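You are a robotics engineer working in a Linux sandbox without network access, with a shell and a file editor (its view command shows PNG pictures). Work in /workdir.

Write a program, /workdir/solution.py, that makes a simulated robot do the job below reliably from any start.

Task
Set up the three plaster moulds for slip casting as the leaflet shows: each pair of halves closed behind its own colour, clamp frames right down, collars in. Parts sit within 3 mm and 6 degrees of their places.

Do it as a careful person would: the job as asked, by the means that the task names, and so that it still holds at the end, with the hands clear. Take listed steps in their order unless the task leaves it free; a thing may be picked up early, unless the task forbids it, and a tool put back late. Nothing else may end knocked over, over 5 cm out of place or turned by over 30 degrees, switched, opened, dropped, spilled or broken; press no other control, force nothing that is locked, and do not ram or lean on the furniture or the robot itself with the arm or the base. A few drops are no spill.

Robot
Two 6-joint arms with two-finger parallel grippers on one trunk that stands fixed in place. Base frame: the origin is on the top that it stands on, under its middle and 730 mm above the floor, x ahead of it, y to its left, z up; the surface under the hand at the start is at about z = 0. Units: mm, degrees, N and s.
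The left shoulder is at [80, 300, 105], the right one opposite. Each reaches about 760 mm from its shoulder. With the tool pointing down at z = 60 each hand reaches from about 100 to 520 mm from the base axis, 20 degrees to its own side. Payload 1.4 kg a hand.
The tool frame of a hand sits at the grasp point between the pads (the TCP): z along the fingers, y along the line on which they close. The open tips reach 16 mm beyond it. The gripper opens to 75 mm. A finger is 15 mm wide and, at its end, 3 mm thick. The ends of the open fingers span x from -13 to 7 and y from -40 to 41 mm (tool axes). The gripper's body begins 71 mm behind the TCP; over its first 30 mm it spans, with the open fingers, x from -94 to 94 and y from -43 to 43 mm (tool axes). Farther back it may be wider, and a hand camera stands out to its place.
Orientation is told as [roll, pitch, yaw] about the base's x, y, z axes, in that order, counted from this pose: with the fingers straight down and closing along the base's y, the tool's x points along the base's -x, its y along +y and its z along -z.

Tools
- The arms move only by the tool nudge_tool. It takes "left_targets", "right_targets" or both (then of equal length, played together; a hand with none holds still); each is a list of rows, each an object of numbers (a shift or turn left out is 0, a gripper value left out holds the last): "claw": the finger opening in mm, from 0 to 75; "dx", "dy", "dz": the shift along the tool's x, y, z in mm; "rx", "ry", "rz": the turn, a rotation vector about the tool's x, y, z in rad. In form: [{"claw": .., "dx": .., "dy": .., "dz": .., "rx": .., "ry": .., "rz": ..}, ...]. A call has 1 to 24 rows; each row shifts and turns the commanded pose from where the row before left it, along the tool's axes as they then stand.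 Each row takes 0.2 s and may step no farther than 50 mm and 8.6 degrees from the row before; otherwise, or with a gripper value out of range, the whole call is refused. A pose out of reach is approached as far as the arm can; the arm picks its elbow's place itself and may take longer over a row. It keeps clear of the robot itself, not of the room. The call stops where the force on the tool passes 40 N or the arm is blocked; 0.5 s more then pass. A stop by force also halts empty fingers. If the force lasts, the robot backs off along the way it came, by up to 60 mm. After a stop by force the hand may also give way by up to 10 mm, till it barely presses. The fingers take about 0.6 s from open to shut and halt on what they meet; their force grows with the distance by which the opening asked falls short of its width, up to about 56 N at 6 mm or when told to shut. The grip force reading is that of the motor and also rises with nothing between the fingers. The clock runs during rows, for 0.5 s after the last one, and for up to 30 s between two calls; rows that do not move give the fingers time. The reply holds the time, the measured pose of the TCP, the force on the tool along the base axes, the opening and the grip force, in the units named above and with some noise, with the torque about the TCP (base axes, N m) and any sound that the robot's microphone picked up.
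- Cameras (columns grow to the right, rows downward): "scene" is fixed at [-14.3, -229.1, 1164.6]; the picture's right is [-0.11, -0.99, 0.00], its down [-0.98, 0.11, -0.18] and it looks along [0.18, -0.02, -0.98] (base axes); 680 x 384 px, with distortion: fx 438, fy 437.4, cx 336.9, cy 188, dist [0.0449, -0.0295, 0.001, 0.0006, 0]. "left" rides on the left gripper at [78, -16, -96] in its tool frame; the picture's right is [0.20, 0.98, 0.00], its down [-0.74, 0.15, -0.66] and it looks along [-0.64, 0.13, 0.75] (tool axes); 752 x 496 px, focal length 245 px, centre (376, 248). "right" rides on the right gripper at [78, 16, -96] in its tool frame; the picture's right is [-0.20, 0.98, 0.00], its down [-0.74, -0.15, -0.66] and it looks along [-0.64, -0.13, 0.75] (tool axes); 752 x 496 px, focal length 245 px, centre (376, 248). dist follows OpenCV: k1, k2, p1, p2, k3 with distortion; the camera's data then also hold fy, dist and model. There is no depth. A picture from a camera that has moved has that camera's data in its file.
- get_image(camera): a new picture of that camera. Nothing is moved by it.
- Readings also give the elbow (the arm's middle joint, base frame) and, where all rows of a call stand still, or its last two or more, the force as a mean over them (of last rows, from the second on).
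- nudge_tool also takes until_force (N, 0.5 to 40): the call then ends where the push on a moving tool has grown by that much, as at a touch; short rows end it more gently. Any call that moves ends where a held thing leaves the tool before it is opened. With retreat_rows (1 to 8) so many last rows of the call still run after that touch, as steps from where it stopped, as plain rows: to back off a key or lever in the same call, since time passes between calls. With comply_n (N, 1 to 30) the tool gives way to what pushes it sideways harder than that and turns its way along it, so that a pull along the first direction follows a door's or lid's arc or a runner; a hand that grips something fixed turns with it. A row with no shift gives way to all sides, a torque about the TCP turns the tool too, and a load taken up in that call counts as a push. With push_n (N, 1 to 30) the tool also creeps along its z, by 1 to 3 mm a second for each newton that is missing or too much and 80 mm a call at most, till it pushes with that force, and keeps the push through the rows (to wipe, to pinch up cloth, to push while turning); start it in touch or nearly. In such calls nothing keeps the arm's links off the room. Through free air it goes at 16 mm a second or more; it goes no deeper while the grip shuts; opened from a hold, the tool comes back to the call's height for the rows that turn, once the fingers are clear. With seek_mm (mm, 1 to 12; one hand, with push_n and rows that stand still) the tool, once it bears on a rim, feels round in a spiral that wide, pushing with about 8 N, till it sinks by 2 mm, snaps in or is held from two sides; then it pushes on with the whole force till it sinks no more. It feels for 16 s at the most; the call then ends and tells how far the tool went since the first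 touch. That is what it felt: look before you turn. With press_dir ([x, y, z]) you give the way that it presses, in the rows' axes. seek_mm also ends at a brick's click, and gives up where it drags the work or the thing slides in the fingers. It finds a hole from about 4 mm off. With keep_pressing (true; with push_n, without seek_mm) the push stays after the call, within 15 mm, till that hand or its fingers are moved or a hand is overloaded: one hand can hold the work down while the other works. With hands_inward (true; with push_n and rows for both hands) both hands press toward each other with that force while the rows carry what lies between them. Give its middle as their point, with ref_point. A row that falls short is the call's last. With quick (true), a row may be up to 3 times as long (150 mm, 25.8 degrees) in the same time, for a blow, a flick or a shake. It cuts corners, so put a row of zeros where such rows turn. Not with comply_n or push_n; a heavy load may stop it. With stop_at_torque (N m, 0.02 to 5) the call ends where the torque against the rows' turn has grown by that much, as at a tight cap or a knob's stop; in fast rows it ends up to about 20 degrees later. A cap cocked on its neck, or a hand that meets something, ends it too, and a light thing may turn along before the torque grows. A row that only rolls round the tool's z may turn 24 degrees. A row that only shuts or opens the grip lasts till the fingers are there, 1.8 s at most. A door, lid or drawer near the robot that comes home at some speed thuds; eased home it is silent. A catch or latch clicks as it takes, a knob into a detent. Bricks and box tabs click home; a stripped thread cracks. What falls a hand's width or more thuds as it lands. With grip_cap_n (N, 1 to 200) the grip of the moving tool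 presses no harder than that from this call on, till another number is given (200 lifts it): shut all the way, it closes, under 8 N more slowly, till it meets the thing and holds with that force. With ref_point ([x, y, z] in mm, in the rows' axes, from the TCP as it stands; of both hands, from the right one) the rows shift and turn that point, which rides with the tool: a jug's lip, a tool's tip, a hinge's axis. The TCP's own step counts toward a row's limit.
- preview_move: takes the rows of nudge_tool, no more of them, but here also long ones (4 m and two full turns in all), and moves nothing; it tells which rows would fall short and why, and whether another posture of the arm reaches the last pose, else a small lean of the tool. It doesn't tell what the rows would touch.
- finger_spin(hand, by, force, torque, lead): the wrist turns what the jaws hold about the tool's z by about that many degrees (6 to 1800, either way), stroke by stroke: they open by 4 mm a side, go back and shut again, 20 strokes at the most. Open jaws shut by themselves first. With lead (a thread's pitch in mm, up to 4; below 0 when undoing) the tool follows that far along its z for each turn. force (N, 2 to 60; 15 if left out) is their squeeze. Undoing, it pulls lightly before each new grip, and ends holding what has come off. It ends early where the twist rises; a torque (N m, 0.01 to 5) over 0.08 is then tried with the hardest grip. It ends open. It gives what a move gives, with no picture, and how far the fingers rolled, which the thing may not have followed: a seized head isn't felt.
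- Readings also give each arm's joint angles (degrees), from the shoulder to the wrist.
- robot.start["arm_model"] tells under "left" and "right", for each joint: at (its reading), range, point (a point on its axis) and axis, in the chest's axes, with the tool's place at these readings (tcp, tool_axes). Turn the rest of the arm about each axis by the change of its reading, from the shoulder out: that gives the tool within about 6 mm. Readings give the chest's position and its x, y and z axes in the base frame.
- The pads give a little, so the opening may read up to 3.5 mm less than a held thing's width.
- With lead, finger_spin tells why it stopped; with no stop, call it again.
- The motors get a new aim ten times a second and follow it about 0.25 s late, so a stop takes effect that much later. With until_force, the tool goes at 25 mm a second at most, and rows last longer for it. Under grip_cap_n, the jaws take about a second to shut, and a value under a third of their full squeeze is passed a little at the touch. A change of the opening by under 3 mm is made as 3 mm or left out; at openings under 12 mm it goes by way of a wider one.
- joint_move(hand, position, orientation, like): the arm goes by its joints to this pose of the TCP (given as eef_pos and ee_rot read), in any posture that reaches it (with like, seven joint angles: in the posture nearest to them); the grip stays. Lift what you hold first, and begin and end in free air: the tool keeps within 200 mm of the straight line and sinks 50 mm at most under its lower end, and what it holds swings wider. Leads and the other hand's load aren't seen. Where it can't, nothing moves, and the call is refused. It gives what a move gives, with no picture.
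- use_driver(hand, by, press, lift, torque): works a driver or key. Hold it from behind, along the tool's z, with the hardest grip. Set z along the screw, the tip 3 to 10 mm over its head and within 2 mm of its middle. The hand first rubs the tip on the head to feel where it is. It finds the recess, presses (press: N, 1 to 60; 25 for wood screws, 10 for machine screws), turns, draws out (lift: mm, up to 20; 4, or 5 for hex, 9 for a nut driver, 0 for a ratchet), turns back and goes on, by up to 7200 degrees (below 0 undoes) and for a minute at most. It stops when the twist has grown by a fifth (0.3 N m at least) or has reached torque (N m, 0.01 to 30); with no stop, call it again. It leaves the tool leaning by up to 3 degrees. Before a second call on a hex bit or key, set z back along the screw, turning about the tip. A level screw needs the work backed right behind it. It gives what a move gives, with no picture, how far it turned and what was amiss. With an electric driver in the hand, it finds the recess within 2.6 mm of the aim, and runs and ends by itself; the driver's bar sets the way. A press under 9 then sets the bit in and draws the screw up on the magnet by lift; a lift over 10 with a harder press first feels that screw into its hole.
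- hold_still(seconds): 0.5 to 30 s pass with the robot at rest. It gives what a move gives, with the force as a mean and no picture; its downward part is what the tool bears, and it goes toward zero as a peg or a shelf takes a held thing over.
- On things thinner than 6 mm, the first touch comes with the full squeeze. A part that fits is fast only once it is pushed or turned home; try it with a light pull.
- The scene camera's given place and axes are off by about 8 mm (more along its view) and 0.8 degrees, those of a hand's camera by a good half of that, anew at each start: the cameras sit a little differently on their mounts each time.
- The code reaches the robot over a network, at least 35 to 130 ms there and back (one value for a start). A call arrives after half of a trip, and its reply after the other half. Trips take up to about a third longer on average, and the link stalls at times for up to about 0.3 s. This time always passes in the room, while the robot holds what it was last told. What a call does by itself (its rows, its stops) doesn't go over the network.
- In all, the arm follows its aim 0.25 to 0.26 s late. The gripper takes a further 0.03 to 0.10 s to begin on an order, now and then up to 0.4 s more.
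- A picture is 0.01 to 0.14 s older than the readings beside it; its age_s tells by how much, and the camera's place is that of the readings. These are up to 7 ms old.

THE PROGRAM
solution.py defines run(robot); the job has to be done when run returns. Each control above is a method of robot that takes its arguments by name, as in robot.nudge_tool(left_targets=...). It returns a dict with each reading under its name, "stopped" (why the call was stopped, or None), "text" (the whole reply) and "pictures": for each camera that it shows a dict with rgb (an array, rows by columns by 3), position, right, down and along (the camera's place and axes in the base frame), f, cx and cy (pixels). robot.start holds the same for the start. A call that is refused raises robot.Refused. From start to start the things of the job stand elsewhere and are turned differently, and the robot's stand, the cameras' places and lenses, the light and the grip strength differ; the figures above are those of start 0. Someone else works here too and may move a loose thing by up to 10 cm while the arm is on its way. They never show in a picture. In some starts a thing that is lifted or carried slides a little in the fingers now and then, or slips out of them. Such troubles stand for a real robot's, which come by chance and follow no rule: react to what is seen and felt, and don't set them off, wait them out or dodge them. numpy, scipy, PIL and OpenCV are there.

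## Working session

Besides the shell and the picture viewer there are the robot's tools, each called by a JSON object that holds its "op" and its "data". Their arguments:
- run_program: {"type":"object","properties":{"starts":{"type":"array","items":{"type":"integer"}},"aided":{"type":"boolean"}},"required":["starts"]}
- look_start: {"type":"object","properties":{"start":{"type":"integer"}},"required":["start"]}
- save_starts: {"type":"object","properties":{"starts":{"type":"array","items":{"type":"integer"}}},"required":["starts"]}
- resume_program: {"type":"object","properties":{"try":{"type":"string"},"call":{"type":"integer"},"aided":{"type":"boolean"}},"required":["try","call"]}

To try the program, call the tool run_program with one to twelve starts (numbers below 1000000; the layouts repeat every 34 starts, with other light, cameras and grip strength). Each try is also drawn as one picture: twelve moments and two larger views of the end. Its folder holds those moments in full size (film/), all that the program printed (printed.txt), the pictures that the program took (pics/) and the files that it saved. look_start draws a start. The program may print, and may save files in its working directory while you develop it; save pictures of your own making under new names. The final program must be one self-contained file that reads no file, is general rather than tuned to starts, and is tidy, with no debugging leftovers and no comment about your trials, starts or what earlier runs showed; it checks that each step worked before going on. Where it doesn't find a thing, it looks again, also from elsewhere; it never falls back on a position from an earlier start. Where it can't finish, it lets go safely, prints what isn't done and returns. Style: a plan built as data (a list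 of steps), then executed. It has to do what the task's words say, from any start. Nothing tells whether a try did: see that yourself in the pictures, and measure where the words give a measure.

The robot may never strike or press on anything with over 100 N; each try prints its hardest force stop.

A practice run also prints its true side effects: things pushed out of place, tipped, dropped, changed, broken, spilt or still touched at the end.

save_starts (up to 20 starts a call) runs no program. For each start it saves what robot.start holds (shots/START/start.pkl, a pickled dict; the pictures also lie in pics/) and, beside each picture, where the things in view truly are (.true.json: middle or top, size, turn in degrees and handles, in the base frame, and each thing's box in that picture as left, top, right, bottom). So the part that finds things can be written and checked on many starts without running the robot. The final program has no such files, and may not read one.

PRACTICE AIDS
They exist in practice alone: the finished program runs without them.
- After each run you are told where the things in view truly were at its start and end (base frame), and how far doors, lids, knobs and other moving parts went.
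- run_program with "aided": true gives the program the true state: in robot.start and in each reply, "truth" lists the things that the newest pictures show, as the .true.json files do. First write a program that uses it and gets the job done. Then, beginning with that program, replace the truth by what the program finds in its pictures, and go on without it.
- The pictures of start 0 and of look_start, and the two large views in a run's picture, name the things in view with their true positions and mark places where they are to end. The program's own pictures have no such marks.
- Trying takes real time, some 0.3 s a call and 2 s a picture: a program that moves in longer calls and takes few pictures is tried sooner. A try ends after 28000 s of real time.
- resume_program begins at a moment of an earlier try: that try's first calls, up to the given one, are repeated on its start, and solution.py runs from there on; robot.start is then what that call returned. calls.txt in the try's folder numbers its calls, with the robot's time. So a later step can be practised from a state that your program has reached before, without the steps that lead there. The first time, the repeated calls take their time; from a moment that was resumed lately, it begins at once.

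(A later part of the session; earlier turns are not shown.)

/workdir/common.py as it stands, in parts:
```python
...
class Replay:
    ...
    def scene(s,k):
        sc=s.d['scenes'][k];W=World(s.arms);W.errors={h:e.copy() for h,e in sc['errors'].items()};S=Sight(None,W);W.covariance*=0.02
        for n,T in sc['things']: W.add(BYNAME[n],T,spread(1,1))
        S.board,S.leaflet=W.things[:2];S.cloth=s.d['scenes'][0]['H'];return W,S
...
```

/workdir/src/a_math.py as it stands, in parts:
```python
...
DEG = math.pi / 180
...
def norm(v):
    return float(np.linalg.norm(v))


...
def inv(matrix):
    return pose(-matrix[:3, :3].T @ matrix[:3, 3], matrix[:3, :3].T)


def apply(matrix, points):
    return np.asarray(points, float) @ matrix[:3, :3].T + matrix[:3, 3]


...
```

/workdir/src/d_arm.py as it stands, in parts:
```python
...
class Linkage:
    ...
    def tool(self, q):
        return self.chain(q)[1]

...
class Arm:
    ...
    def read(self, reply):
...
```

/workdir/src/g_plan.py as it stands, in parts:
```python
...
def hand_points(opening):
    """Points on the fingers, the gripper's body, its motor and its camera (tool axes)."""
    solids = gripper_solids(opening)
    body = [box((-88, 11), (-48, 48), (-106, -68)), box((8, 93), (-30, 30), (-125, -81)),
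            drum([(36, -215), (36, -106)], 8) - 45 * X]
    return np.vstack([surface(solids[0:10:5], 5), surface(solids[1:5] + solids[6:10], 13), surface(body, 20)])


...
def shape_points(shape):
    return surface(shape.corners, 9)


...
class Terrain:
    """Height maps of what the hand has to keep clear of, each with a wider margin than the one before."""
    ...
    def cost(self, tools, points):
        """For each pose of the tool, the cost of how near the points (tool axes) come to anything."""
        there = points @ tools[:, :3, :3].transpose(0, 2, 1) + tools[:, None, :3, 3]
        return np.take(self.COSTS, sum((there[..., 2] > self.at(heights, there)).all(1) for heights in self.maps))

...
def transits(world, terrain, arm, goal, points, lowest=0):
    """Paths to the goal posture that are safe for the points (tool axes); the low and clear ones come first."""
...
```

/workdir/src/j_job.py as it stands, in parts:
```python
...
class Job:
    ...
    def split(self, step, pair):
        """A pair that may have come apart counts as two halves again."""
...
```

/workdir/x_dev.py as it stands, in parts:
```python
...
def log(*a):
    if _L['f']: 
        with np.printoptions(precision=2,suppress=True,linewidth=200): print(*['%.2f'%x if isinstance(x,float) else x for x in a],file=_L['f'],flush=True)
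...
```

View /workdir/v/a.png

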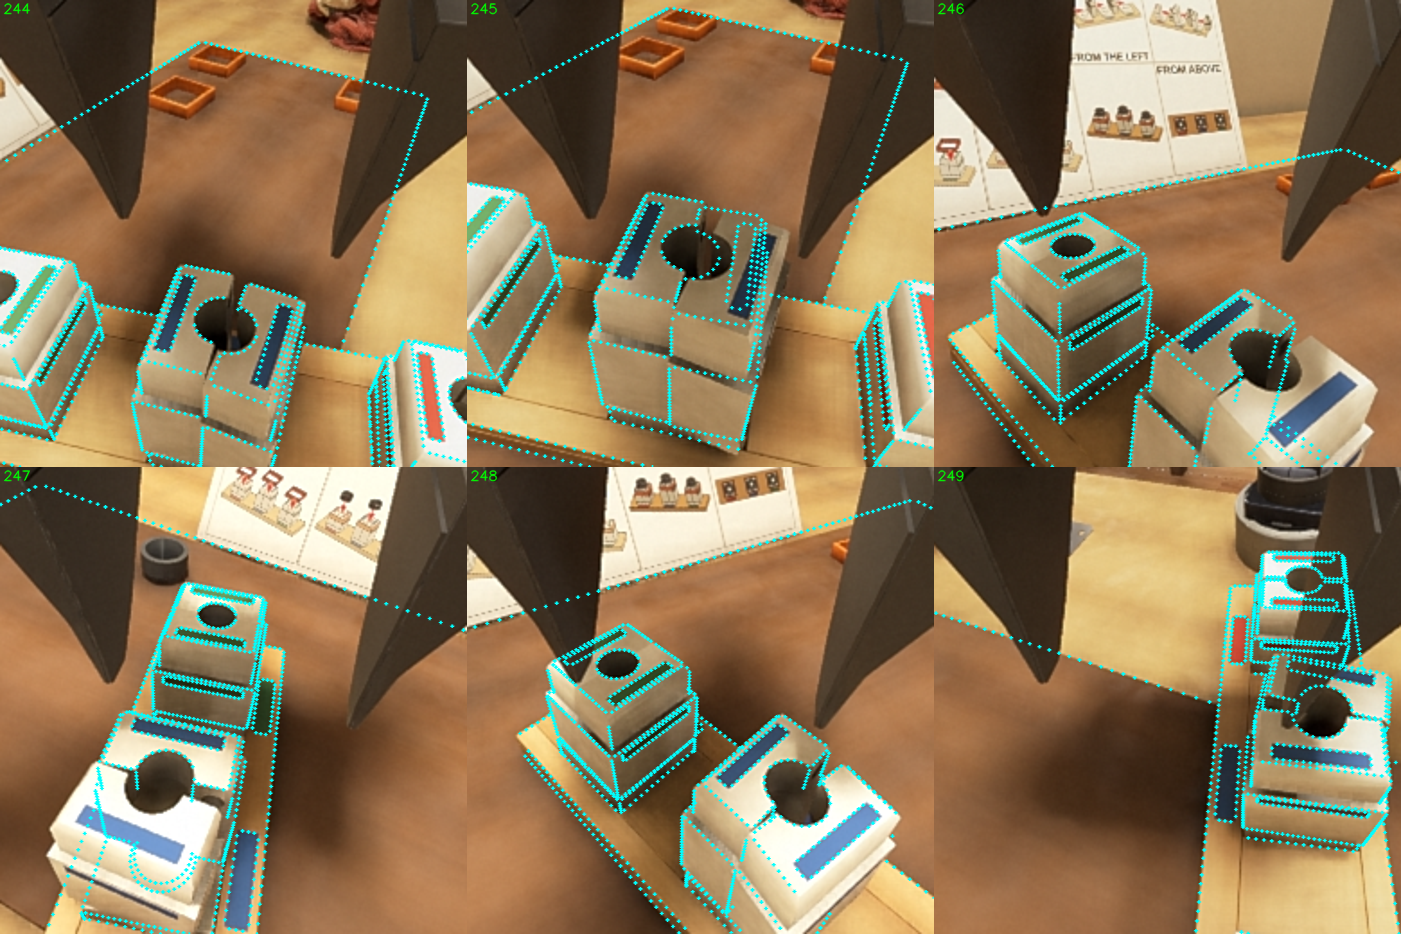

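```bash
cd /workdir && python - <<'EOF'
import pickle,numpy as np
d=pickle.load(open('runs/022_start223/log.pkl','rb'));T=d['truth'];prev=None
for n in sorted(T):
    for t in T[n]:
        if 'tall' in t['name'] and np.hypot(t['centre'][0]-222,t['centre'][1]-63)<9 and t['centre'][2]<76:
            s=(np.round(t['centre'],1).tolist(),round(t['yaw'],1))
            if s!=prev: print(n,s)
            prev=s
EOF
grep -n "== DO\|RESULT" runs/022_start223/log.txt | cut -c1-120 | sed -n 1,40p; grep -B14 -A3 "out of reach" runs/022_start220/log.txt | cut -c1-260 | head -40
```

```text
128 ([223.0, 64.0, 73.0], -164.0)
130 ([223.0, 64.0, 74.0], -164.0)
131 ([222.0, 64.0, 75.0], -164.0)
132 ([221.0, 64.0, 73.0], -164.0)
133 ([222.0, 64.0, 73.0], -164.0)
198 ([219.0, 68.0, 73.0], -174.0)
276 ([221.0, 64.0, 75.0], -164.0)
278 ([222.0, 63.0, 73.0], -164.0)
294 ([224.0, 64.0, 73.0], -164.0)
295 ([223.0, 64.0, 73.0], -164.0)
40:== DO foot of the blue mould left True 0.00 [238. 233.  21.] 0 56
84:== RESULT foot of the blue mould [-0.6 0.9 -0.4 -0.1 0.1 -0.1] []
89:== DO foot of the green mould right True 2.40 [ 266. -462.   11.] 20 56
330:== DO foot of the green mould left True 0.30 [398.   1.  20.] 10 56
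417:== RESULT foot of the green mould [-0.1 -0.8 -1.0 0.0 0.0 0.3] []
418:== DO foot of the red mould left False 7.40 [177. 357.  18.] 40 56
460:== DO foot of the red mould right True 0.60 [287. -27.  21.] 0 56
505:== RESULT foot of the red mould [-0.0 -0.8 -0.7 -0.0 0.0 -0.0] []
511:== DO left half of the blue mould left True 0.20 [380. 381.  45.] 0 56
579:== RESULT left half of the blue mould [-1.5 -0.4 1.3 0.0 -0.1 -0.1] []
583:== DO left half of the green mould right False 4.80 [ 420. -452.   29.] 10 56
624:== DO left half of the green mould left True 0.20 [259. -60.  38.] 0 56
679:== RESULT left half of the green mould [-1.1 -0.6 -0.0 0.1 0.6 -0.3] []
680:== DO left half of the red mould left True 4.20 [357. 232.  33.] 10 56
738:== RESULT left half of the red mould [-1.1 0.0 0.9 0.3 -0.1 -0.6] []
742:== DO right half of the blue mould right False 7.90 [ 169. -347.   41.] 30 56
783:== DO right half of the blue mould left True 0.30 [256. -83.  44.] 10 56
832:== RESULT right half of the blue mould [0.3 1.6 -0.3 1.6 0.4 1.3] ['[-1.7 -0.5 0.2 -0.0 0.2 -0.1]']
833:== DO right half of the red mould right False 5.10 [ 343. -306.   33.] 0 56
883:== DO right half of the red mould left True 2.10 [314. -83.  32.] 10 56
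933:== RESULT right half of the red mould [0.7 -0.2 0.5 -0.2 0.3 -0.8] ['[-1.6 -0.4 0.1 0.0 0.0 -0.5]']
934:== DO right half of the green mould left False 12.40 [563. 363.  17.] 110 56
988:== DO right half of the green mould left False 7.30 [426. 478.  14.] 50 56
1030:== DO right half of the green mould left True 0.30 [397. 506.  29.] 10 56
1084:== RESULT right half of the green mould [1.7 -1.0 0.4 0.4 -0.3 -0.2] ['[-0.4 -0.8 0.2 0.3 -0.2 -0.4]']
1088:== DO closed pair of the green mould left True 0.30 [337.  93.  66.] 10 50
1122:== RESULT closed pair of the green mould [-0.2 -0.3 0.4 0.4 -0.0 -0.4] []
1123:== DO closed pair of the blue mould left True 0.30 [237.  65.  73.] 10 50
1186:== DO blue half left False 0.30 [219.  66.  73.] 10 56
1245:== DO left half of the blue mould left True 0.60 [252.  70.  73.] 0 56
1307:== RESULT left half of the blue mould [-1.1 -0.5 0.8 -0.0 0.1 0.3] []
1308:== DO right half of the blue mould left True 0.30 [255. 251.  44.] 10 56
1354:== RESULT right half of the blue mould [1.4 -0.9 0.6 0.1 0.0 -0.1] ['[-1.1 -1.0 0.2 0.2 0.1 0.2]']
1358:== DO closed pair of the blue mould left True 0.30 [238.  64.  73.] 10 50
1392:== RESULT closed pair of the blue mould [0.5 1.0 0.3 0.9 -0.2 0.1] []
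1393:== DO closed pair of the red mould right True 0.50 [136.  36.  61.] 10 50
1426:== RESULT closed pair of the red mould [0.0 -0.3 0.3 -0.6 -0.1 -1.3] []
1427:== DO frame of the blue mould right True 2.00 [ 457. -338.   17.] 20 58
1521:== RESULT frame of the blue mould [-0.4 -0.2 0.6 -0.9 -0.1 -0.2] ['[0.0 -0.9 0.0 -0.3 0.0 -0.2]']
1525:== DO frame of the green mould right True 3.30 [ 256. -332.   17.] 30 58
  drive l 5 t528.5 F [-1  5 -1] w55.4 behind [-1.3 -0.5 -1.  -0.7 -1.5 -0.9] h [-1 -1 -1 -1 -1 -1] 
load 0.76 [-0.0 0.0 0.0 -0.0 0.0 -0.0]
look 149 bed:92 green:87 board:95 colla:87 colla:82
steer [1.3 -1.3 0.0 0.9 -0.6 -0.3] [-1.31 -0.03 -0.22 -0.17 -1.02 -1.01] 
  drive l 4 t530.1 F [-1  5 -1] w55.4 behind [-0.4 -0.3 -1.  -0.4 -1.3 -0.6] h [-1 -1 -1 -1 -1 -1] 
load 0.76 [-0.0 -0.0 0.0 0.0 -0.0 -0.0]
look 150 bed:65 green:85 board:96 colla:87 colla:82
aligned [1.1 0.8 0.0 0.7 -0.1 0.3]
dip 6.90
  drive l 5 t531.9 F [-4  5  1] w55.4 behind [ 0.1  0.8 -0.2 -0.8  0.  -0.2] h [-1  1 -1 -1 -1 -1] 
load 0.76 [-0.1 0.0 0.0 -0.0 -0.1 0.0]
look 151 bed:83 green:85 board:95 colla:86 colla:81
landing 4 [1.0 -0.4 -0.1 0.1 0.0 0.3]
  drive l 2 t533.1 F [-1  6  1] w55.4 behind [ 0.1 -0.   0.  -0.   0.1 -0. ] h [0 0 0 0 0 0] 
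  drive l 4 t535.0 F [0 0 0] w71.5 behind [ 0.1 -0.  -0.  -0.   0.5 -0.1] h [0 0 0 0 0 0] left hand out of reach, approached as far as the arm can: row 1 (row 1: the arm can't take that pose from this posture; short by 0.0 mm and 5.0 degrees)
== TROUBLE the left arm was stopped: out of reach
  drive l 7 t536.9 F [ 0  1 -1] w71.5 behind [ 3.8 -3.8  2.8  0.3 -0.1  3.6] h [ 1 -1 -1  1  0  1] 
travel left [array([238., 196., 122.]), array([233., 216., 163.]), array([233., 216., 163.])]
  drive l 13 t540.8 F [ 0 -1 -1] w74.9 behind [ 0.4 -0.7 -0.5 -1.   0.2  1.2] h [ 1 -1 -1 -1  1  1] 
```

```bash
cd /workdir && grep -n -B22 -A6 "^look 198 " runs/022_start223/log.txt | cut -c1-200; echo; awk '/DO right half of the green mould left True 1.10/{f=1} f{print} /landing 4/{if(f)exit}' runs/022_start220/log.txt | grep -v "^load" | cut -c1-170 | sed -n 18,90p
```

```text
884-travel left [array([251., 489., 203.]), array([303., -86., 120.]), array([303., -86., 120.])]
885-  drive l 26 t709.0 F [-2  5 -2] w70.4 behind [ 0.5  0.9  0.1 -0.5 -0.4 -0.6] h [-1  1 -1 -1 -1 -1] 
886-look 194 red:85 bed:83 board:83 blue:86 blue:91 foot:68 green:84
887-confirm 0.86 2.14
888-steer [5.2 9.1 -36.3 4.6 3.0 1.3] [ 1.09  4.65  0.14  0.78 -0.08 -0.1 ] 
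889-  drive l 6 t711.2 F [0 2 0] w70.4 behind [ 0.2  1.3  0.2  0.6 -0.5 -0.4] h [ 1  1  1  1 -1 -1] 
890-look 195 red:87 bed:79 board:71 blue:87 blue:85 foot:60 green:88
891-confirm 0.88 2.32
892-aligned [-0.5 -2.5 3.6 -0.3 -0.5 -0.4]
893-steer [-0.5 -2.5 -42.1 -0.3 -0.5 -0.4] [ -0.38  -0.68  10.75 -10.62  -0.21   0.05] 
894-  drive l 8 t713.9 F [ 2 -4  0] w70.4 behind [-0.4 -1.6  1.4 -1.1 -0.9 -0.5] h [-1 -1  1 -1 -1 -1] 
895-look 196 red:84 board:92 bed:79 blue:95 blue:89 foot:38 green:88
896-confirm 0.84 2.19
897-aligned [-1.3 -0.8 -1.3 0.0 -0.3 -0.3]
898-  drive l 5 t716.5 F [ 1 -3  0] w55.7 behind [-0.2 -1.1  0.3 -0.1 -0.4 -0.5] h [-1 -1  1 -1 -1 -1] 
899-closed 55.70 [-1.7 0.0 -1.0 -0.1 0.3 -0.2]
900-  drive l 7 t718.5 F [ 0  0 -2] w55.7 behind [-0.3 -1.5 -0.8  0.7 -0.3 -0.6] h [-1 -1 -1  1 -1 -1] 
901-load 0.84 [1.2 0.1 0.4 -0.1 0.9 0.1]
902-look 197 board:79 bed:82 blue:83 blue:88 foot:57 green:88 frame:76
903-travel left [array([162.,  41.,  91.])]
904-  drive l 27 t726.0 F [ 2 -2  0] w55.7 behind [-0.4 -0.6  0.3 -0.2  0.8  0.2] h [-1 -1  1 -1  1  1] 
905-load 0.84 [0.0 0.0 -0.0 -0.0 0.1 0.1]
906:look 198 bed:58 board:96 blue:76 blue:36
907-confirm 0.58 0.02
908-steer [-6.5 -0.4 -18.9 -0.1 0.2 -0.8] [-1.2   0.34  4.   -4.46  0.26 -0.37] 
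909-  drive l 6 t728.2 F [1 0 7] w55.7 behind [-0.3  1.1  1.  -1.6  0.9 -0.3] h [-1  1  1 -1  1 -1] 
910-load 0.80 [0.0 0.0 -0.0 -0.0 -0.0 0.0]
911-look 199 bed:37 red:89 board:99 blue:71 blue:30
912-aligned [-0.0 -5.3 -1.4 -0.6 0.7 0.4]

  drive l 5 t474.7 F [0 1 1] w70.6 behind [0.2 1.2 0.7 0.6 0.6 0.3] h [1 1 1 1 1 1] 
look 124 green:90 board:91 bed:85 blue:75 blue:86 red:84 frame:81
aligned [0.5 -0.6 1.2 -0.2 -0.7 0.3]
  drive l 5 t477.3 F [0 0 4] w55.4 behind [0.2 1.2 0.7 0.7 0.5 0.3] h [1 1 1 1 1 1] 
closed 55.40 [0.3 0.0 1.2 0.7 -0.2 0.3]
  drive l 7 t479.3 F [ 0  0 -3] w55.4 behind [ 0.3 -1.3 -1.   0.9  0.5  0.5] h [ 1 -1 -1  1  1  1] 
look 125 board:78 bed:84 blue:83 blue:88 frame:78 frame:48 frame:83
travel left [array([342.,  72., 170.]), array([222., 229., 170.]), array([222., 229.,  93.])]
  drive l 36 t488.4 F [ 0 -2  0] w55.4 behind [ 0.1  0.4  0.7 -0.4 -0.2 -0.4] h [ 1  1  1 -1 -1 -1] 
look 126 bed:89 board:99 green:48 colla:89 colla:81
confirm 0.90 0.21
steer [-0.6 -7.2 -17.9 -0.0 0.2 -0.5] [-2.18  0.95  3.49 -4.27  0.07 -1.66] 
  drive l 6 t490.6 F [ 1  1 -1] w55.4 behind [-0.2  0.5  0.7 -0.8 -0.5 -0.3] h [-1  1  1 -1 -1 -1] 
look 127 bed:90 green:86 board:98 colla:87 colla:81
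aligned [1.1 -0.4 0.8 -0.1 -0.3 -0.9]
landing 0 [3.3 1.1 -2.7 0.3 -0.0 -0.9]
steer [1.9 -3.6 0.0 -0.3 -1.2 -0.9] [ 0.    0.    0.   -0.74  0.83  0.88] 
  drive l 5 t492.4 F [1 0 1] w55.4 behind [-0.2  0.4  0.6 -0.6  0.4  0.3] h [-1  1  1 -1  1  1] 
look 128 bed:91 green:86 board:98 colla:88 colla:80
steer [1.6 -1.0 0.0 0.6 -0.9 -0.3] [ 0.    0.    0.   -0.42  0.15  0.31] 
  drive l 4 t494.1 F [0 0 1] w55.4 behind [-0.3  0.5  0.5 -0.8  0.6  0.1] h [-1  1  1 -1  1  1] 
look 129 bed:92 green:86 board:97 colla:85 colla:82
steer [1.7 -1.3 0.0 0.6 -0.8 -0.1] [ 0.    0.    0.   -0.42  0.22  0.11] 
  drive l 4 t495.8 F [0 1 0] w55.4 behind [-0.3  0.5  0.5 -0.9  0.7  0.4] h [-1  1  1 -1  1  1] 
look 130 bed:92 green:86 board:97 colla:86 colla:81
steer [1.5 -1.3 0.0 0.8 -0.7 -0.4] [ 0.    0.    0.   -0.44  0.24  0.43] 
  drive l 4 t497.4 F [-1  0  1] w55.4 behind [-0.2  0.4  0.5 -0.9  0.7  0.8] h [-1  1  1 -1  1  1] 
look 131 bed:95 green:86 board:98 colla:87 colla:81
steer [1.0 -1.3 0.0 0.9 -0.6 -0.8] [-1.35  0.08 -0.28 -0.15 -1.01 -0.56] 
  drive l 5 t499.3 F [-2  2 -2] w55.4 behind [-0.4  0.6 -1.1 -0.6 -0.4 -0.5] h [-1  1 -1 -1 -1 -1] 
look 132 bed:92 green:86 board:98 colla:85 colla:78
aligned [1.9 -1.9 2.0 -0.3 -0.5 -0.3]
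dip 3.50
  drive l 3 t500.8 F [-2  3  1] w55.4 behind [-0.3  1.  -0.5 -0.8 -0.3 -0.4] h [-1  1 -1 -1 -1 -1] 
look 133 bed:95 green:87 board:98 colla:87 colla:79
landing 1 [2.4 0.9 -0.0 -0.0 -0.3 -0.6]
steer [1.8 -2.8 3.0 -0.6 -1.0 -0.6] [ 0.   -0.76  0.   -0.49  0.62  0.62] 
  drive l 5 t502.7 F [ 0  1 -1] w55.4 behind [-0.3 -0.3 -0.6 -1.   0.9  0.4] h [-1 -1 -1 -1  1  1] 
look 134 bed:95 green:87 board:98 colla:85 colla:80
steer [0.8 -2.1 0.0 -0.2 0.2 -0.2] [ 0.    0.    0.   -0.31  0.51  0.2 ] 
  drive l 4 t504.3 F [ 0  1 -2] w55.4 behind [-0.3 -0.4 -0.6 -0.9  1.   0.2] h [-1 -1 -1 -1  1  1] 
look 135 bed:94 green:86 board:98 colla:84 colla:76
steer [1.0 -2.1 0.0 -0.1 0.2 -0.0] [ 0.    0.    0.   -0.31  0.5  -0.02] 
  drive l 4 t505.9 F [0 1 0] w55.4 behind [-0.3 -0.4 -0.6 -0.9  1.   0.1] h [-1 -1 -1 -1  1  1] 
look 136 bed:94 green:86 board:96 colla:86 colla:79
steer [1.0 -2.1 0.0 -0.1 0.2 -0.0] [ 0.    0.    0.   -0.34  0.48 -0.  ] 
  drive l 4 t507.5 F [-1  2 -1] w55.4 behind [-0.2 -0.4 -0.5 -1.   1.   0.1] h [-1 -1 -1 -1  1  1] 
look 137 bed:94 green:86 board:97 colla:84 colla:82
steer [1.0 -2.1 0.0 -0.1 0.2 -0.2] [ 0.    0.    0.   -0.36  0.48  0.12] 
  drive l 4 t509.2 F [ 0  1 -2] w55.4 behind [-0.3 -0.4 -0.5 -0.9  1.   0.3] h [-1 -1 -1 -1  1  1] 
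look 138 bed:94 green:86 board:97 colla:89 colla:83
aligned [1.2 -2.0 0.0 -0.1 0.1 0.0]
dip 6.10
  drive l 5 t511.1 F [-2  3  3] w55.4 behind [-0.3  1.2 -0.2 -0.9  0.8 -0.1] h [-1  1 -1 -1  1  1] 
look 139 bed:94 green:86 board:98 colla:84 colla:82
landing 2 [2.5 1.2 -0.1 0.0 -0.3 0.4]
steer [2.0 -3.0 2.9 -0.6 -1.0 0.4] [ 0.   -0.73  0.   -0.35  0.68 -0.42] 
  drive l 5 t513.1 F [0 2 0] w55.4 behind [-0.3 -0.6 -0.3 -0.9  1.2 -0.9] h [-1 -1 -1 -1  1 -1] 
look 140 bed:95 green:87 board:99 colla:84 colla:81
steer [1.0 -2.3 0.0 -0.2 -0.0 0.3] [ 0.    0.    0.   -0.24  0.55 -0.36] 
  drive l 4 t514.7 F [0 3 0] w55.4 behind [-0.3 -0.5 -0.3 -0.9  1.1 -0.7] h [-1 -1 -1 -1  1 -1] 
look 141 bed:97 green:87 board:98 colla:86 colla:80
steer [0.9 -2.3 0.0 -0.1 -0.1 0.1] [ 0.    0.    0.   -0.27  0.56 -0.09] 
  drive l 4 t516.4 F [0 2 0] w55.4 behind [-0.4 -0.4 -0.2 -0.9  1.  -0.4] h [-1 -1 -1 -1  1 -1] 
look 142 bed:97 green:87 board:98 colla:86 colla:80
steer [0.9 -2.2 0.0 -0.1 -0.1 -0.1] [ 0.    0.    0.   -0.31  0.54  0.11] 
  drive l 4 t518.0 F [0 4 0] w55.4 behind [-0.4 -0.4 -0.3 -1.   1.  -0.3] h [-1 -1 -1 -1  1 -1] 
look 143 bed:97 green:87 board:96 colla:87 colla:82
steer [1.0 -2.2 0.0 0.0 -0.1 -0.3] [ 0.    0.    0.   -0.36  0.51  0.27] 
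  drive l 4 t519.6 F [0 5 0] w55.4 behind [-0.3 -0.4 -0.2 -1.   1.  -0.3] h [-1 -1 -1 -1  1 -1] 
look 144 bed:96 green:87 board:96 colla:88 colla:81
aligned [1.0 -2.1 0.0 0.0 -0.2 -0.4]
dip 5.80
```

```bash
cd /workdir && export OMP_NUM_THREADS=1 OPENBLAS_NUM_THREADS=1 && python vw.py 022_start220 127,131,133,139,144,151 110 3; python - <<'EOF'
import pickle,numpy as np
d=pickle.load(open('runs/022_start220/log.pkl','rb'));T=d['truth']
for n in [120,126,127,128,130,131,132,133,135,138,139,142,144,145,148,151,152,153]:
    print(n,[(t['name'][:6],np.round(t['centre']).astype(int).tolist(),t['yaw']) for t in T.get(n,[]) if 'bed' in t['name'] or ('medium' in t['name'] or 'foot' in t['name']) and abs(t['centre'][1]-205)<45])
EOF
```

```text
120 [('castin', [222, 97, 18], 90.0), ('mould ', [218, 203, 32], 0.0), ('medium', [217, 184, 67], -100.0)]
126 [('castin', [222, 97, 18], 90.0), ('mould ', [218, 203, 32], 0.0), ('medium', [220, 224, 88], 85.0), ('medium', [217, 184, 67], -100.0)]
127 [('castin', [222, 97, 18], 90.0), ('mould ', [218, 203, 32], 0.0), ('medium', [219, 217, 70], 85.0), ('medium', [217, 184, 67], -100.0)]
128 [('castin', [222, 97, 18], 90.0), ('mould ', [218, 203, 32], 0.0), ('medium', [219, 214, 69], 84.0), ('medium', [217, 184, 67], -100.0)]
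130 [('castin', [222, 97, 18], 90.0), ('mould ', [218, 202, 32], 0.0), ('medium', [220, 213, 69], 83.0), ('medium', [217, 184, 67], -100.0)]
131 [('castin', [222, 97, 18], 90.0), ('mould ', [219, 201, 32], 0.0), ('medium', [220, 213, 69], 83.0), ('medium', [217, 183, 67], -101.0)]
132 [('castin', [222, 97, 18], 90.0), ('mould ', [219, 201, 32], 0.0), ('medium', [220, 212, 68], 82.0), ('medium', [217, 182, 67], -100.0)]
133 [('castin', [222, 97, 18], 90.0), ('mould ', [219, 201, 31], 0.0), ('medium', [220, 212, 67], 82.0), ('medium', [217, 182, 67], -100.0)]
135 [('castin', [222, 97, 18], 90.0), ('mould ', [219, 201, 32], 0.0), ('medium', [221, 212, 70], 81.0), ('medium', [217, 182, 67], -100.0)]
138 [('castin', [222, 97, 18], 90.0), ('mould ', [219, 201, 32], 0.0), ('medium', [221, 211, 70], 81.0), ('medium', [217, 182, 67], -100.0)]
139 [('castin', [222, 97, 18], 90.0), ('mould ', [219, 201, 31], 0.0), ('medium', [221, 212, 67], 80.0), ('medium', [217, 182, 67], -100.0)]
142 [('castin', [222, 96, 18], 90.0), ('mould ', [219, 200, 32], 0.0), ('medium', [222, 211, 70], 81.0), ('medium', [218, 182, 67], -100.0)]
144 [('castin', [222, 96, 18], 90.0), ('mould ', [219, 200, 32], 0.0), ('medium', [222, 211, 70], 81.0), ('medium', [218, 182, 67], -100.0)]
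145 [('castin', [222, 95, 18], 90.0), ('mould ', [220, 199, 31], 0.0), ('medium', [222, 211, 67], 81.0), ('medium', [218, 181, 67], -100.0)]
148 [('castin', [223, 94, 18], 90.0), ('mould ', [220, 197, 32], 0.0), ('medium', [222, 208, 70], 80.0), ('medium', [218, 179, 67], -100.0)]
151 [('castin', [224, 88, 18], 90.0), ('mould ', [222, 192, 31], 0.0), ('medium', [224, 203, 67], 80.0), ('medium', [220, 175, 67], -100.0)]
152 [('castin', [224, 88, 18], 90.0), ('mould ', [222, 192, 32], 0.0), ('medium', [231, 203, 70], 82.0), ('medium', [220, 175, 67], -96.0)]
153 [('castin', [224, 88, 18], 90.0), ('mould ', [222, 192, 32], 0.0), ('medium', [231, 203, 70], 82.0), ('medium', [220, 175, 67], -96.0)]
```

View /workdir/v/a.png

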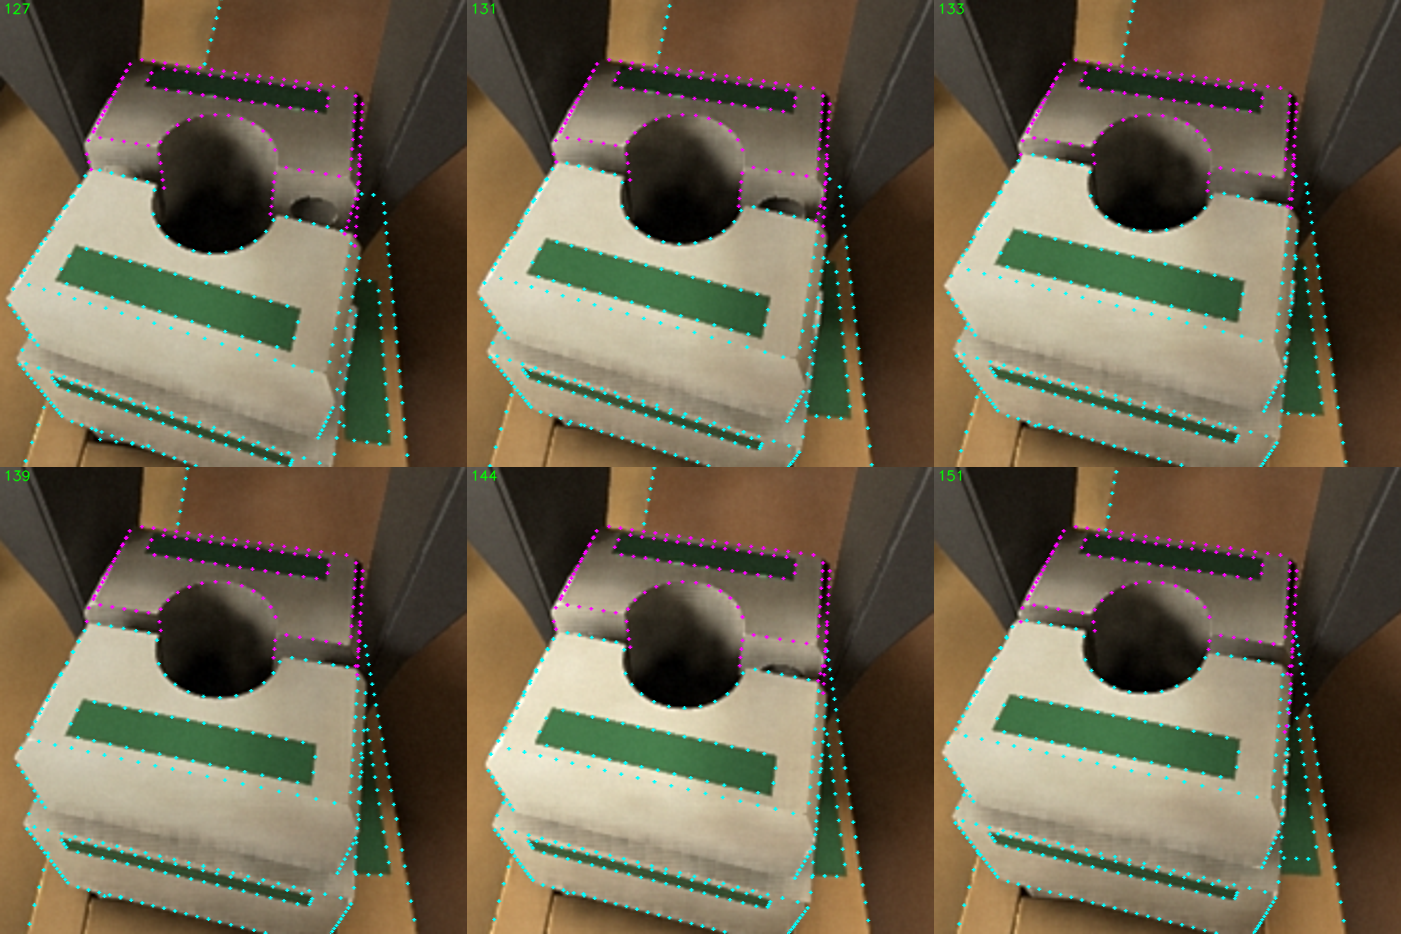

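```bash
cd /workdir && cat > t_knock.py <<'EOF'
# t_knock.py RUNprefix: placed halves that were turned or moved while another step was being done
import sys,glob,pickle,numpy as np,re
for r in sorted(glob.glob(f'/workdir/runs/{sys.argv[1]}*')):
    d=pickle.load(open(r+'/log.pkl','rb'));T=d['truth']
    if not T: continue
    step={};cur=''
    for l in open(r+'/log.txt'):
        if l.startswith('== DO'): cur=l.strip()[6:50]
        if l.startswith('look'): step[int(l.split()[1])]=cur
    last=[];bed=None
    for n in sorted(T):
        bed=next((t for t in T[n] if t['name']=='casting bed'),bed)
        if bed is None: continue
        a=np.radians(bed['yaw']);R=np.array([[np.cos(a),np.sin(a),0],[-np.sin(a),np.cos(a),0],[0,0,1]])
        for t in T[n]:
            if 'half' not in t['name']: continue
            p=R@(np.array(t['centre'])-bed['centre'])-[0,3,0];k={'short':-1,'tall':0,'medium':1}[t['name'].split()[0]];z={-1:43,0:55,1:49}[k]
            if abs(p[1])>15 or abs(abs(p[0]-105*k)-13)>12 or abs(p[2]-z)>1.5: continue
            key=(k,p[0]-105*k>0);y=(t['yaw']-bed['yaw']+90)%180-90;old=dict(last).get(key)
            if old and (abs(y-old[1])>=4 or np.hypot(*(p-old[0])[:2])>=4) and not (['red','blue','green'][k+1] in step.get(n,'') and step.get(n)==step.get(old[2])):
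                print(r[-12:],'rbg'[k+1]+'LR'[int(key[1])],'moved',(p-old[0]).round()[:2],y-old[1],'looks',old[2],n,'|',step.get(old[2]),'|',step.get(n))
            last=[x for x in last if x[0]!=key]+[(key,(p,y,n))]
EOF
python t_knock.py '02[012]'
```

```text
020_start136 bL moved [4. 1.] 0.0 looks 128 129 | right half of the red mould right True 2.00  | right half of the red mould right True 2.00 
020_start137 gL moved [5. 2.] 0.0 looks 179 204 | green half left False 0.20 [158.  93.  67.]  | left half of the green mould left True 0.30 
020_start137 bL moved [-4. -5.] 0.0 looks 350 351 | collar of the green mould left True 0.60 [44 | collar of the green mould left True 0.60 [44
020_start137 bR moved [-4. -5.] 0.0 looks 350 351 | collar of the green mould left True 0.60 [44 | collar of the green mould left True 0.60 [44
020_start149 bL moved [3. 2.] 0.0 looks 317 318 | collar of the green mould left True 1.20 [45 | collar of the green mould left True 1.20 [45
020_start149 bL moved [-3. -2.] 0.0 looks 318 319 | collar of the green mould left True 1.20 [45 | collar of the green mould left True 1.20 [45
020_start150 gL moved [ 7. -1.] 1.0 looks 244 253 | right half of the blue mould right True 0.60 | closed pair of the green mould left True 2.0
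020_start150 bR moved [4. 2.] 0.0 looks 256 257 | closed pair of the green mould left True 2.0 | closed pair of the green mould left True 2.0
020_start150 bL moved [4. 1.] 0.0 looks 256 257 | closed pair of the green mould left True 2.0 | closed pair of the green mould left True 2.0
020_start164 gL moved [-4. -3.] 0.0 looks 127 167 | left half of the green mould left True 0.20  | left half of the red mould left True 0.00 [3
020_start164 gL moved [6. 1.] 0.0 looks 217 226 | right half of the green mould left True 3.10 | closed pair of the green mould left True 4.0
020_start164 rL moved [4. 2.] -1.0 looks 229 344 | closed pair of the green mould left True 4.0 | frame of the red mould right True 1.20 [ 448
020_start164 bL moved [4. 1.] 0.0 looks 402 403 | collar of the red mould left True 3.30 [276. | collar of the red mould left True 3.30 [276.
021_start170 bR moved [4. 1.] 1.0 looks 264 265 | collar of the red mould right True 1.40 [377 | collar of the red mould right True 1.40 [377
022_start220 gR moved [5. 5.] 10.0 looks 151 180 | right half of the green mould left True 1.10 | right half of the green mould left True 1.40
022_start223 bL moved [-2.  5.] -10.0 looks 197 198 | right half of the red mould left True 2.10 [ | right half of the red mould left True 2.10 [
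022_start223 bL moved [ 2. -6.] 10.0 looks 258 278 | blue half left False 0.30 [219.  66.  73.] 1 | left half of the blue mould left True 0.60 [
```

```bash
cd /workdir && awk '/DO left half of the green mould/{c++} c==1{print} /RESULT left half of the green/{exit}' runs/022_start220/log.txt | grep -v "^load" | cut -c1-150 | tail -32; python - <<'EOF'
import pickle,numpy as np
d=pickle.load(open('runs/022_start220/log.pkl','rb'));T=d['truth'];prev=None
for n in sorted(T)[:125]:
    s=[(np.round(t['centre']).astype(int).tolist(),t['yaw']) for t in T.get(n,[]) if 'medium' in t['name'] and abs(t['centre'][1]-195)<25 and abs(t['centre'][0]-220)<25]
    if s: print(n,s,end=' ')
EOF
echo; grep -n "== DO\|RESULT" runs/022_start220/log.txt | cut -c1-120 | sed -n 5,22p
```

```text
confirm 0.86 1.65
steer [-0.8 0.8 -2.9 -0.1 -0.1 0.1] [ 0.    0.58  0.   -0.01 -0.28 -0.14] 
  drive l 5 t247.2 F [0 0 1] w70.6 behind [ 0.3  1.2  0.7 -0.6 -0.5 -0.6] h [ 1  1  1 -1 -1 -1] 
look 69 green:83 board:79 blue:80 colla:83 colla:80
aligned [0.3 -0.0 0.1 -0.2 -0.5 0.0]
  drive l 5 t249.6 F [0 0 4] w55.4 behind [ 0.3  1.1  0.6 -0.6 -0.5 -0.5] h [ 1  1  1 -1 -1 -1] 
closed 55.40 [0.1 0.0 0.1 0.5 0.2 -0.1]
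  drive l 7 t251.6 F [-1 -2 -2] w55.4 behind [ 0.3 -1.1 -0.8  0.3 -0.5 -0.5] h [ 1 -1 -1  1 -1 -1] 
look 70 board:84 bed:92 blue:85 colla:89 colla:85
travel left [array([351., 394., 120.]), array([220., 193., 120.]), array([220., 193.,  97.])]
  drive l 17 t256.1 F [0 0 1] w55.4 behind [-0.3  0.8  0.1 -0.3 -0.6 -0.6] h [-1  1  1 -1 -1 -1] 
look 71 bed:78 board:84 foot:89 foot:88 red:80
confirm 0.78 0.55
steer [4.1 4.7 -16.3 -0.0 -0.4 -0.3] [ 1.39  0.21  3.59 -3.87 -0.05  1.73] 
  drive l 6 t258.3 F [0 0 1] w55.4 behind [ 0.2  0.1  0.9 -0.7 -0.2  0.3] h [ 1  1  1 -1 -1  1] 
look 72 bed:85 foot:79 board:86 foot:81 red:70
aligned [-0.7 -1.3 1.0 -0.6 -0.0 0.0]
landing 0 [1.3 0.7 -2.5 -0.0 0.6 0.0]
steer [0.1 0.7 0.0 -1.1 -0.7 0.0] [ 0.63 -1.44  1.02 -0.7   0.53  0.55] 
  drive l 5 t260.1 F [ 2 -2  0] w55.4 behind [ 0.8 -0.1  0.7 -0.5  0.7  1. ] h [ 1 -1  1 -1  1  1] 
look 73 bed:84 foot:80 board:93 foot:81 red:71
aligned [0.4 0.1 0.0 -0.3 0.3 -0.1]
dip 6.60
  drive l 5 t261.9 F [-1  1  7] w55.4 behind [ 0.   1.4  1.  -0.9  0.3  0.4] h [ 1  1  1 -1  1  1] 
look 74 bed:85 foot:84 board:91 foot:92 foot:79 red:77
landing 1 [-0.1 -0.1 -0.4 0.1 0.1 -0.3]
  drive l 2 t263.2 F [0 0 3] w55.4 behind [-0.   0.1  0.  -0.   0.   0. ] h [0 0 0 0 0 0] 
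  drive l 4 t264.8 F [ 0  0 -1] w71.5 behind [ 0.1  0.1  0.  -0.   0.   0. ] h [0 0 0 0 0 0] 
  drive l 7 t266.8 F [-2 -1 -1] w71.5 behind [ 0.1 -0.6 -0.7  0.4 -0.   0.3] h [ 1 -1 -1  1  0  1] 
look 75 green:48 bed:85 board:90 foot:83 foot:81 red:86 foot:79
confirm 0.49 0.46
== RESULT left half of the green mould [-0.9 0.0 -0.0 0.0 0.0 0.4] []
71 [([214, 181, 87], -89.0)] 72 [([219, 187, 69], -90.0)] 73 [([218, 188, 71], -90.0)] 74 [([218, 188, 67], -89.0)] 75 [([217, 184, 67], -100.0)] 76 [([217, 184, 67], -100.0)] 77 [([217, 184, 67], -100.0)] 78 [([217, 184, 67], -100.0)] 79 [([217, 184, 67], -100.0)] 80 [([217, 184, 67], -100.0)] 81 [([217, 184, 67], -100.0)] 82 [([217, 184, 67], -100.0)] 83 [([217, 184, 67], -100.0)] 84 [([217, 184, 67], -100.0)] 85 [([217, 184, 67], -100.0)] 86 [([217, 184, 67], -100.0)] 87 [([217, 184, 67], -100.0)] 88 [([217, 184, 67], -100.0)] 89 [([217, 184, 67], -100.0)] 90 [([217, 184, 67], -100.0)] 91 [([217, 184, 67], -100.0)] 92 [([217, 184, 67], -100.0)] 93 [([217, 184, 67], -100.0)] 94 [([217, 184, 67], -100.0)] 95 [([217, 184, 67], -100.0)] 96 [([217, 184, 67], -100.0)] 97 [([217, 184, 67], -100.0)] 98 [([217, 184, 67], -100.0)] 99 [([217, 184, 67], -100.0)] 100 [([217, 184, 67], -100.0)] 101 [([217, 184, 67], -100.0)] 102 [([217, 184, 67], -100.0)] 103 [([217, 184, 67], -100.0)] 104 [([217, 184, 67], -100.0)] 105 [([217, 184, 67], -100.0)] 106 [([217, 184, 67], -100.0)] 107 [([217, 184, 67], -100.0)] 108 [([217, 184, 67], -100.0)] 109 [([217, 184, 67], -100.0)] 110 [([217, 184, 67], -100.0)] 111 [([217, 184, 67], -100.0)] 112 [([217, 184, 67], -100.0)] 113 [([217, 184, 67], -100.0)] 114 [([217, 184, 67], -100.0)] 115 [([217, 184, 67], -100.0)] 116 [([217, 184, 67], -100.0)] 117 [([217, 184, 67], -100.0)] 118 [([217, 184, 67], -100.0)]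 119 [([217, 184, 67], -100.0)] 120 [([217, 184, 67], -100.0)] 121 [([217, 184, 67], -100.0)] 122 [([217, 184, 67], -100.0)] 123 [([217, 184, 67], -100.0)] 124 [([217, 184, 67], -100.0)] 
132:== DO foot of the red mould right True 0.10 [ 366. -326.   15.] 0 56
184:== RESULT foot of the red mould [-0.7 -0.1 -0.6 0.6 -0.1 0.7] []
185:== DO left half of the red mould left True 0.30 [364. 331.  33.] 10 56
247:== RESULT left half of the red mould [-1.8 0.5 -0.3 0.2 -0.0 -0.2] []
248:== DO left half of the green mould left True 0.30 [365. 388.  39.] 10 56
297:== RESULT left half of the green mould [-0.9 0.0 -0.0 0.0 0.0 0.4] []
298:== DO left half of the blue mould left False 4.60 [389. 471.  44.] 10 56
340:== DO left half of the blue mould left True 0.30 [313. 447.  44.] 10 56
386:== RESULT left half of the blue mould [-1.0 -0.1 0.1 0.2 0.1 -0.0] []
390:== DO right half of the red mould right True 0.30 [ 237. -146.   33.] 10 56
439:== RESULT right half of the red mould [1.3 -1.1 -0.7 -0.7 0.1 -1.5] ['[-2.1 0.4 -0.0 0.1 -0.0 -1.1]']
443:== DO right half of the blue mould right True 2.20 [ 359. -129.   44.] 20 56
489:== RESULT right half of the blue mould [0.1 -2.0 -0.7 -0.3 0.0 -1.5] ['[-3.1 -0.6 -0.2 0.0 0.3 -0.9]']
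490:== DO right half of the green mould right False 6.20 [ 241. -363.   29.] 10 56
528:== DO right half of the green mould left True 1.10 [343.  56.  38.] 0 56
681:== DO green half left False 2.90 [238. 203.  70.] 10 56
726:== DO left half of the green mould left True 0.30 [227. 172.  67.] 10 56
769:== RESULT left half of the green mould [-1.3 -0.0 0.3 0.1 0.2 -0.1] []
```

```bash
cd /workdir && export OMP_NUM_THREADS=1 OPENBLAS_NUM_THREADS=1 && cat > /tmp/t2.py <<'EOF'
exec(open('common.py').read())
R=Replay('022_start223')
k=max(i for i,s in enumerate(R.d['scenes']) if s['n']<=195);W,S=R.scene(k)
arm=W.arms[0];v=R.V[197];arm.q,arm.lash,arm.opening=v['q'],v['lash'],55.7
held=v['mount']@v['load'][0][1];t=min(W.things,key=lambda t:norm(t.centre-[314,-83,32]));t.absent=True
pts=np.vstack([hand_points(55),apply(held,shape_points(t.shape))]);T=Terrain(S,(),W.arms[1]);goal=R.V[198]['q']
qs=np.linspace(arm.link,goal,40);err=inv(arm.linkage.tool(arm.link))@W.tool(arm);tools=arm.linkage.tool(qs)@err
print(((goal-arm.link)/DEG).round())
half=min(W.things,key=lambda t:norm(t.centre-[222,64,73]))
for q,tl,c in list(zip(qs,tools,T.cost(tools,pts)))[20:]:
    P=apply(inv(half.pose)@tl,pts);gap=min((P@pl[:,:3].T+pl[:,3]).max(1).min() for pl in half.shape.planes)
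    print(tl[:3,3].round(),round(norm(tl[:3,3]-tools[-1,:3,3])),c,round(gap,1))
print([arm.linkage.tool(q)[:3,3].round() for q in next(transits(W,T,arm,goal,pts,0))])
EOF
python /tmp/t2.py; cat runs/02[012]*/log.txt | grep -B1 "== RESULT" | grep confirm | awk '{print int($2*20)/20}' | sort | uniq -c; python vw.py 022_start220 73,74,75,76 130 4
```

```text
[-15. -43.  55.  -8.  20. 169.]
[216.   1.  96.] 72 0.0 15.6
[213.   4.  96.] 68 0.0 13.2
[211.   8.  96.] 64 0.6 9.7
[208.  11.  96.] 60 0.6 7.3
[206.  14.  97.] 56 0.6 4.8
[203.  17.  97.] 53 3.0 5.6
[200.  20.  96.] 49 3.0 3.9
[198.  22.  96.] 46 3.0 2.4
[195.  24.  96.] 42 3.0 4.2
[192.  27.  95.] 39 3.0 5.4
[190.  29.  95.] 36 3.0 4.8
[187.  31.  94.] 32 0.6 6.6
[184.  32.  93.] 29 0.6 8.3
[180.  34.  92.] 25 0.0 12.5
[177.  35.  91.] 21 0.6 16.6
[174.  37.  90.] 17 0.6 20.7
[170.  38.  89.] 13 0.6 26.3
[166.  40.  88.] 9 0.6 31.3
[162.  41.  87.] 5 0.6 35.2
[158.  42.  86.] 0 3.0 37.2
[array([305., -85., 145.]), array([163.,  42., 145.]), array([163.,  42.,  90.])]
      1 0.45
      1 0.6
      1 0.65
     15 0.7
     80 0.75
    192 0.8
    170 0.85
    136 0.9
     28 0.95
```

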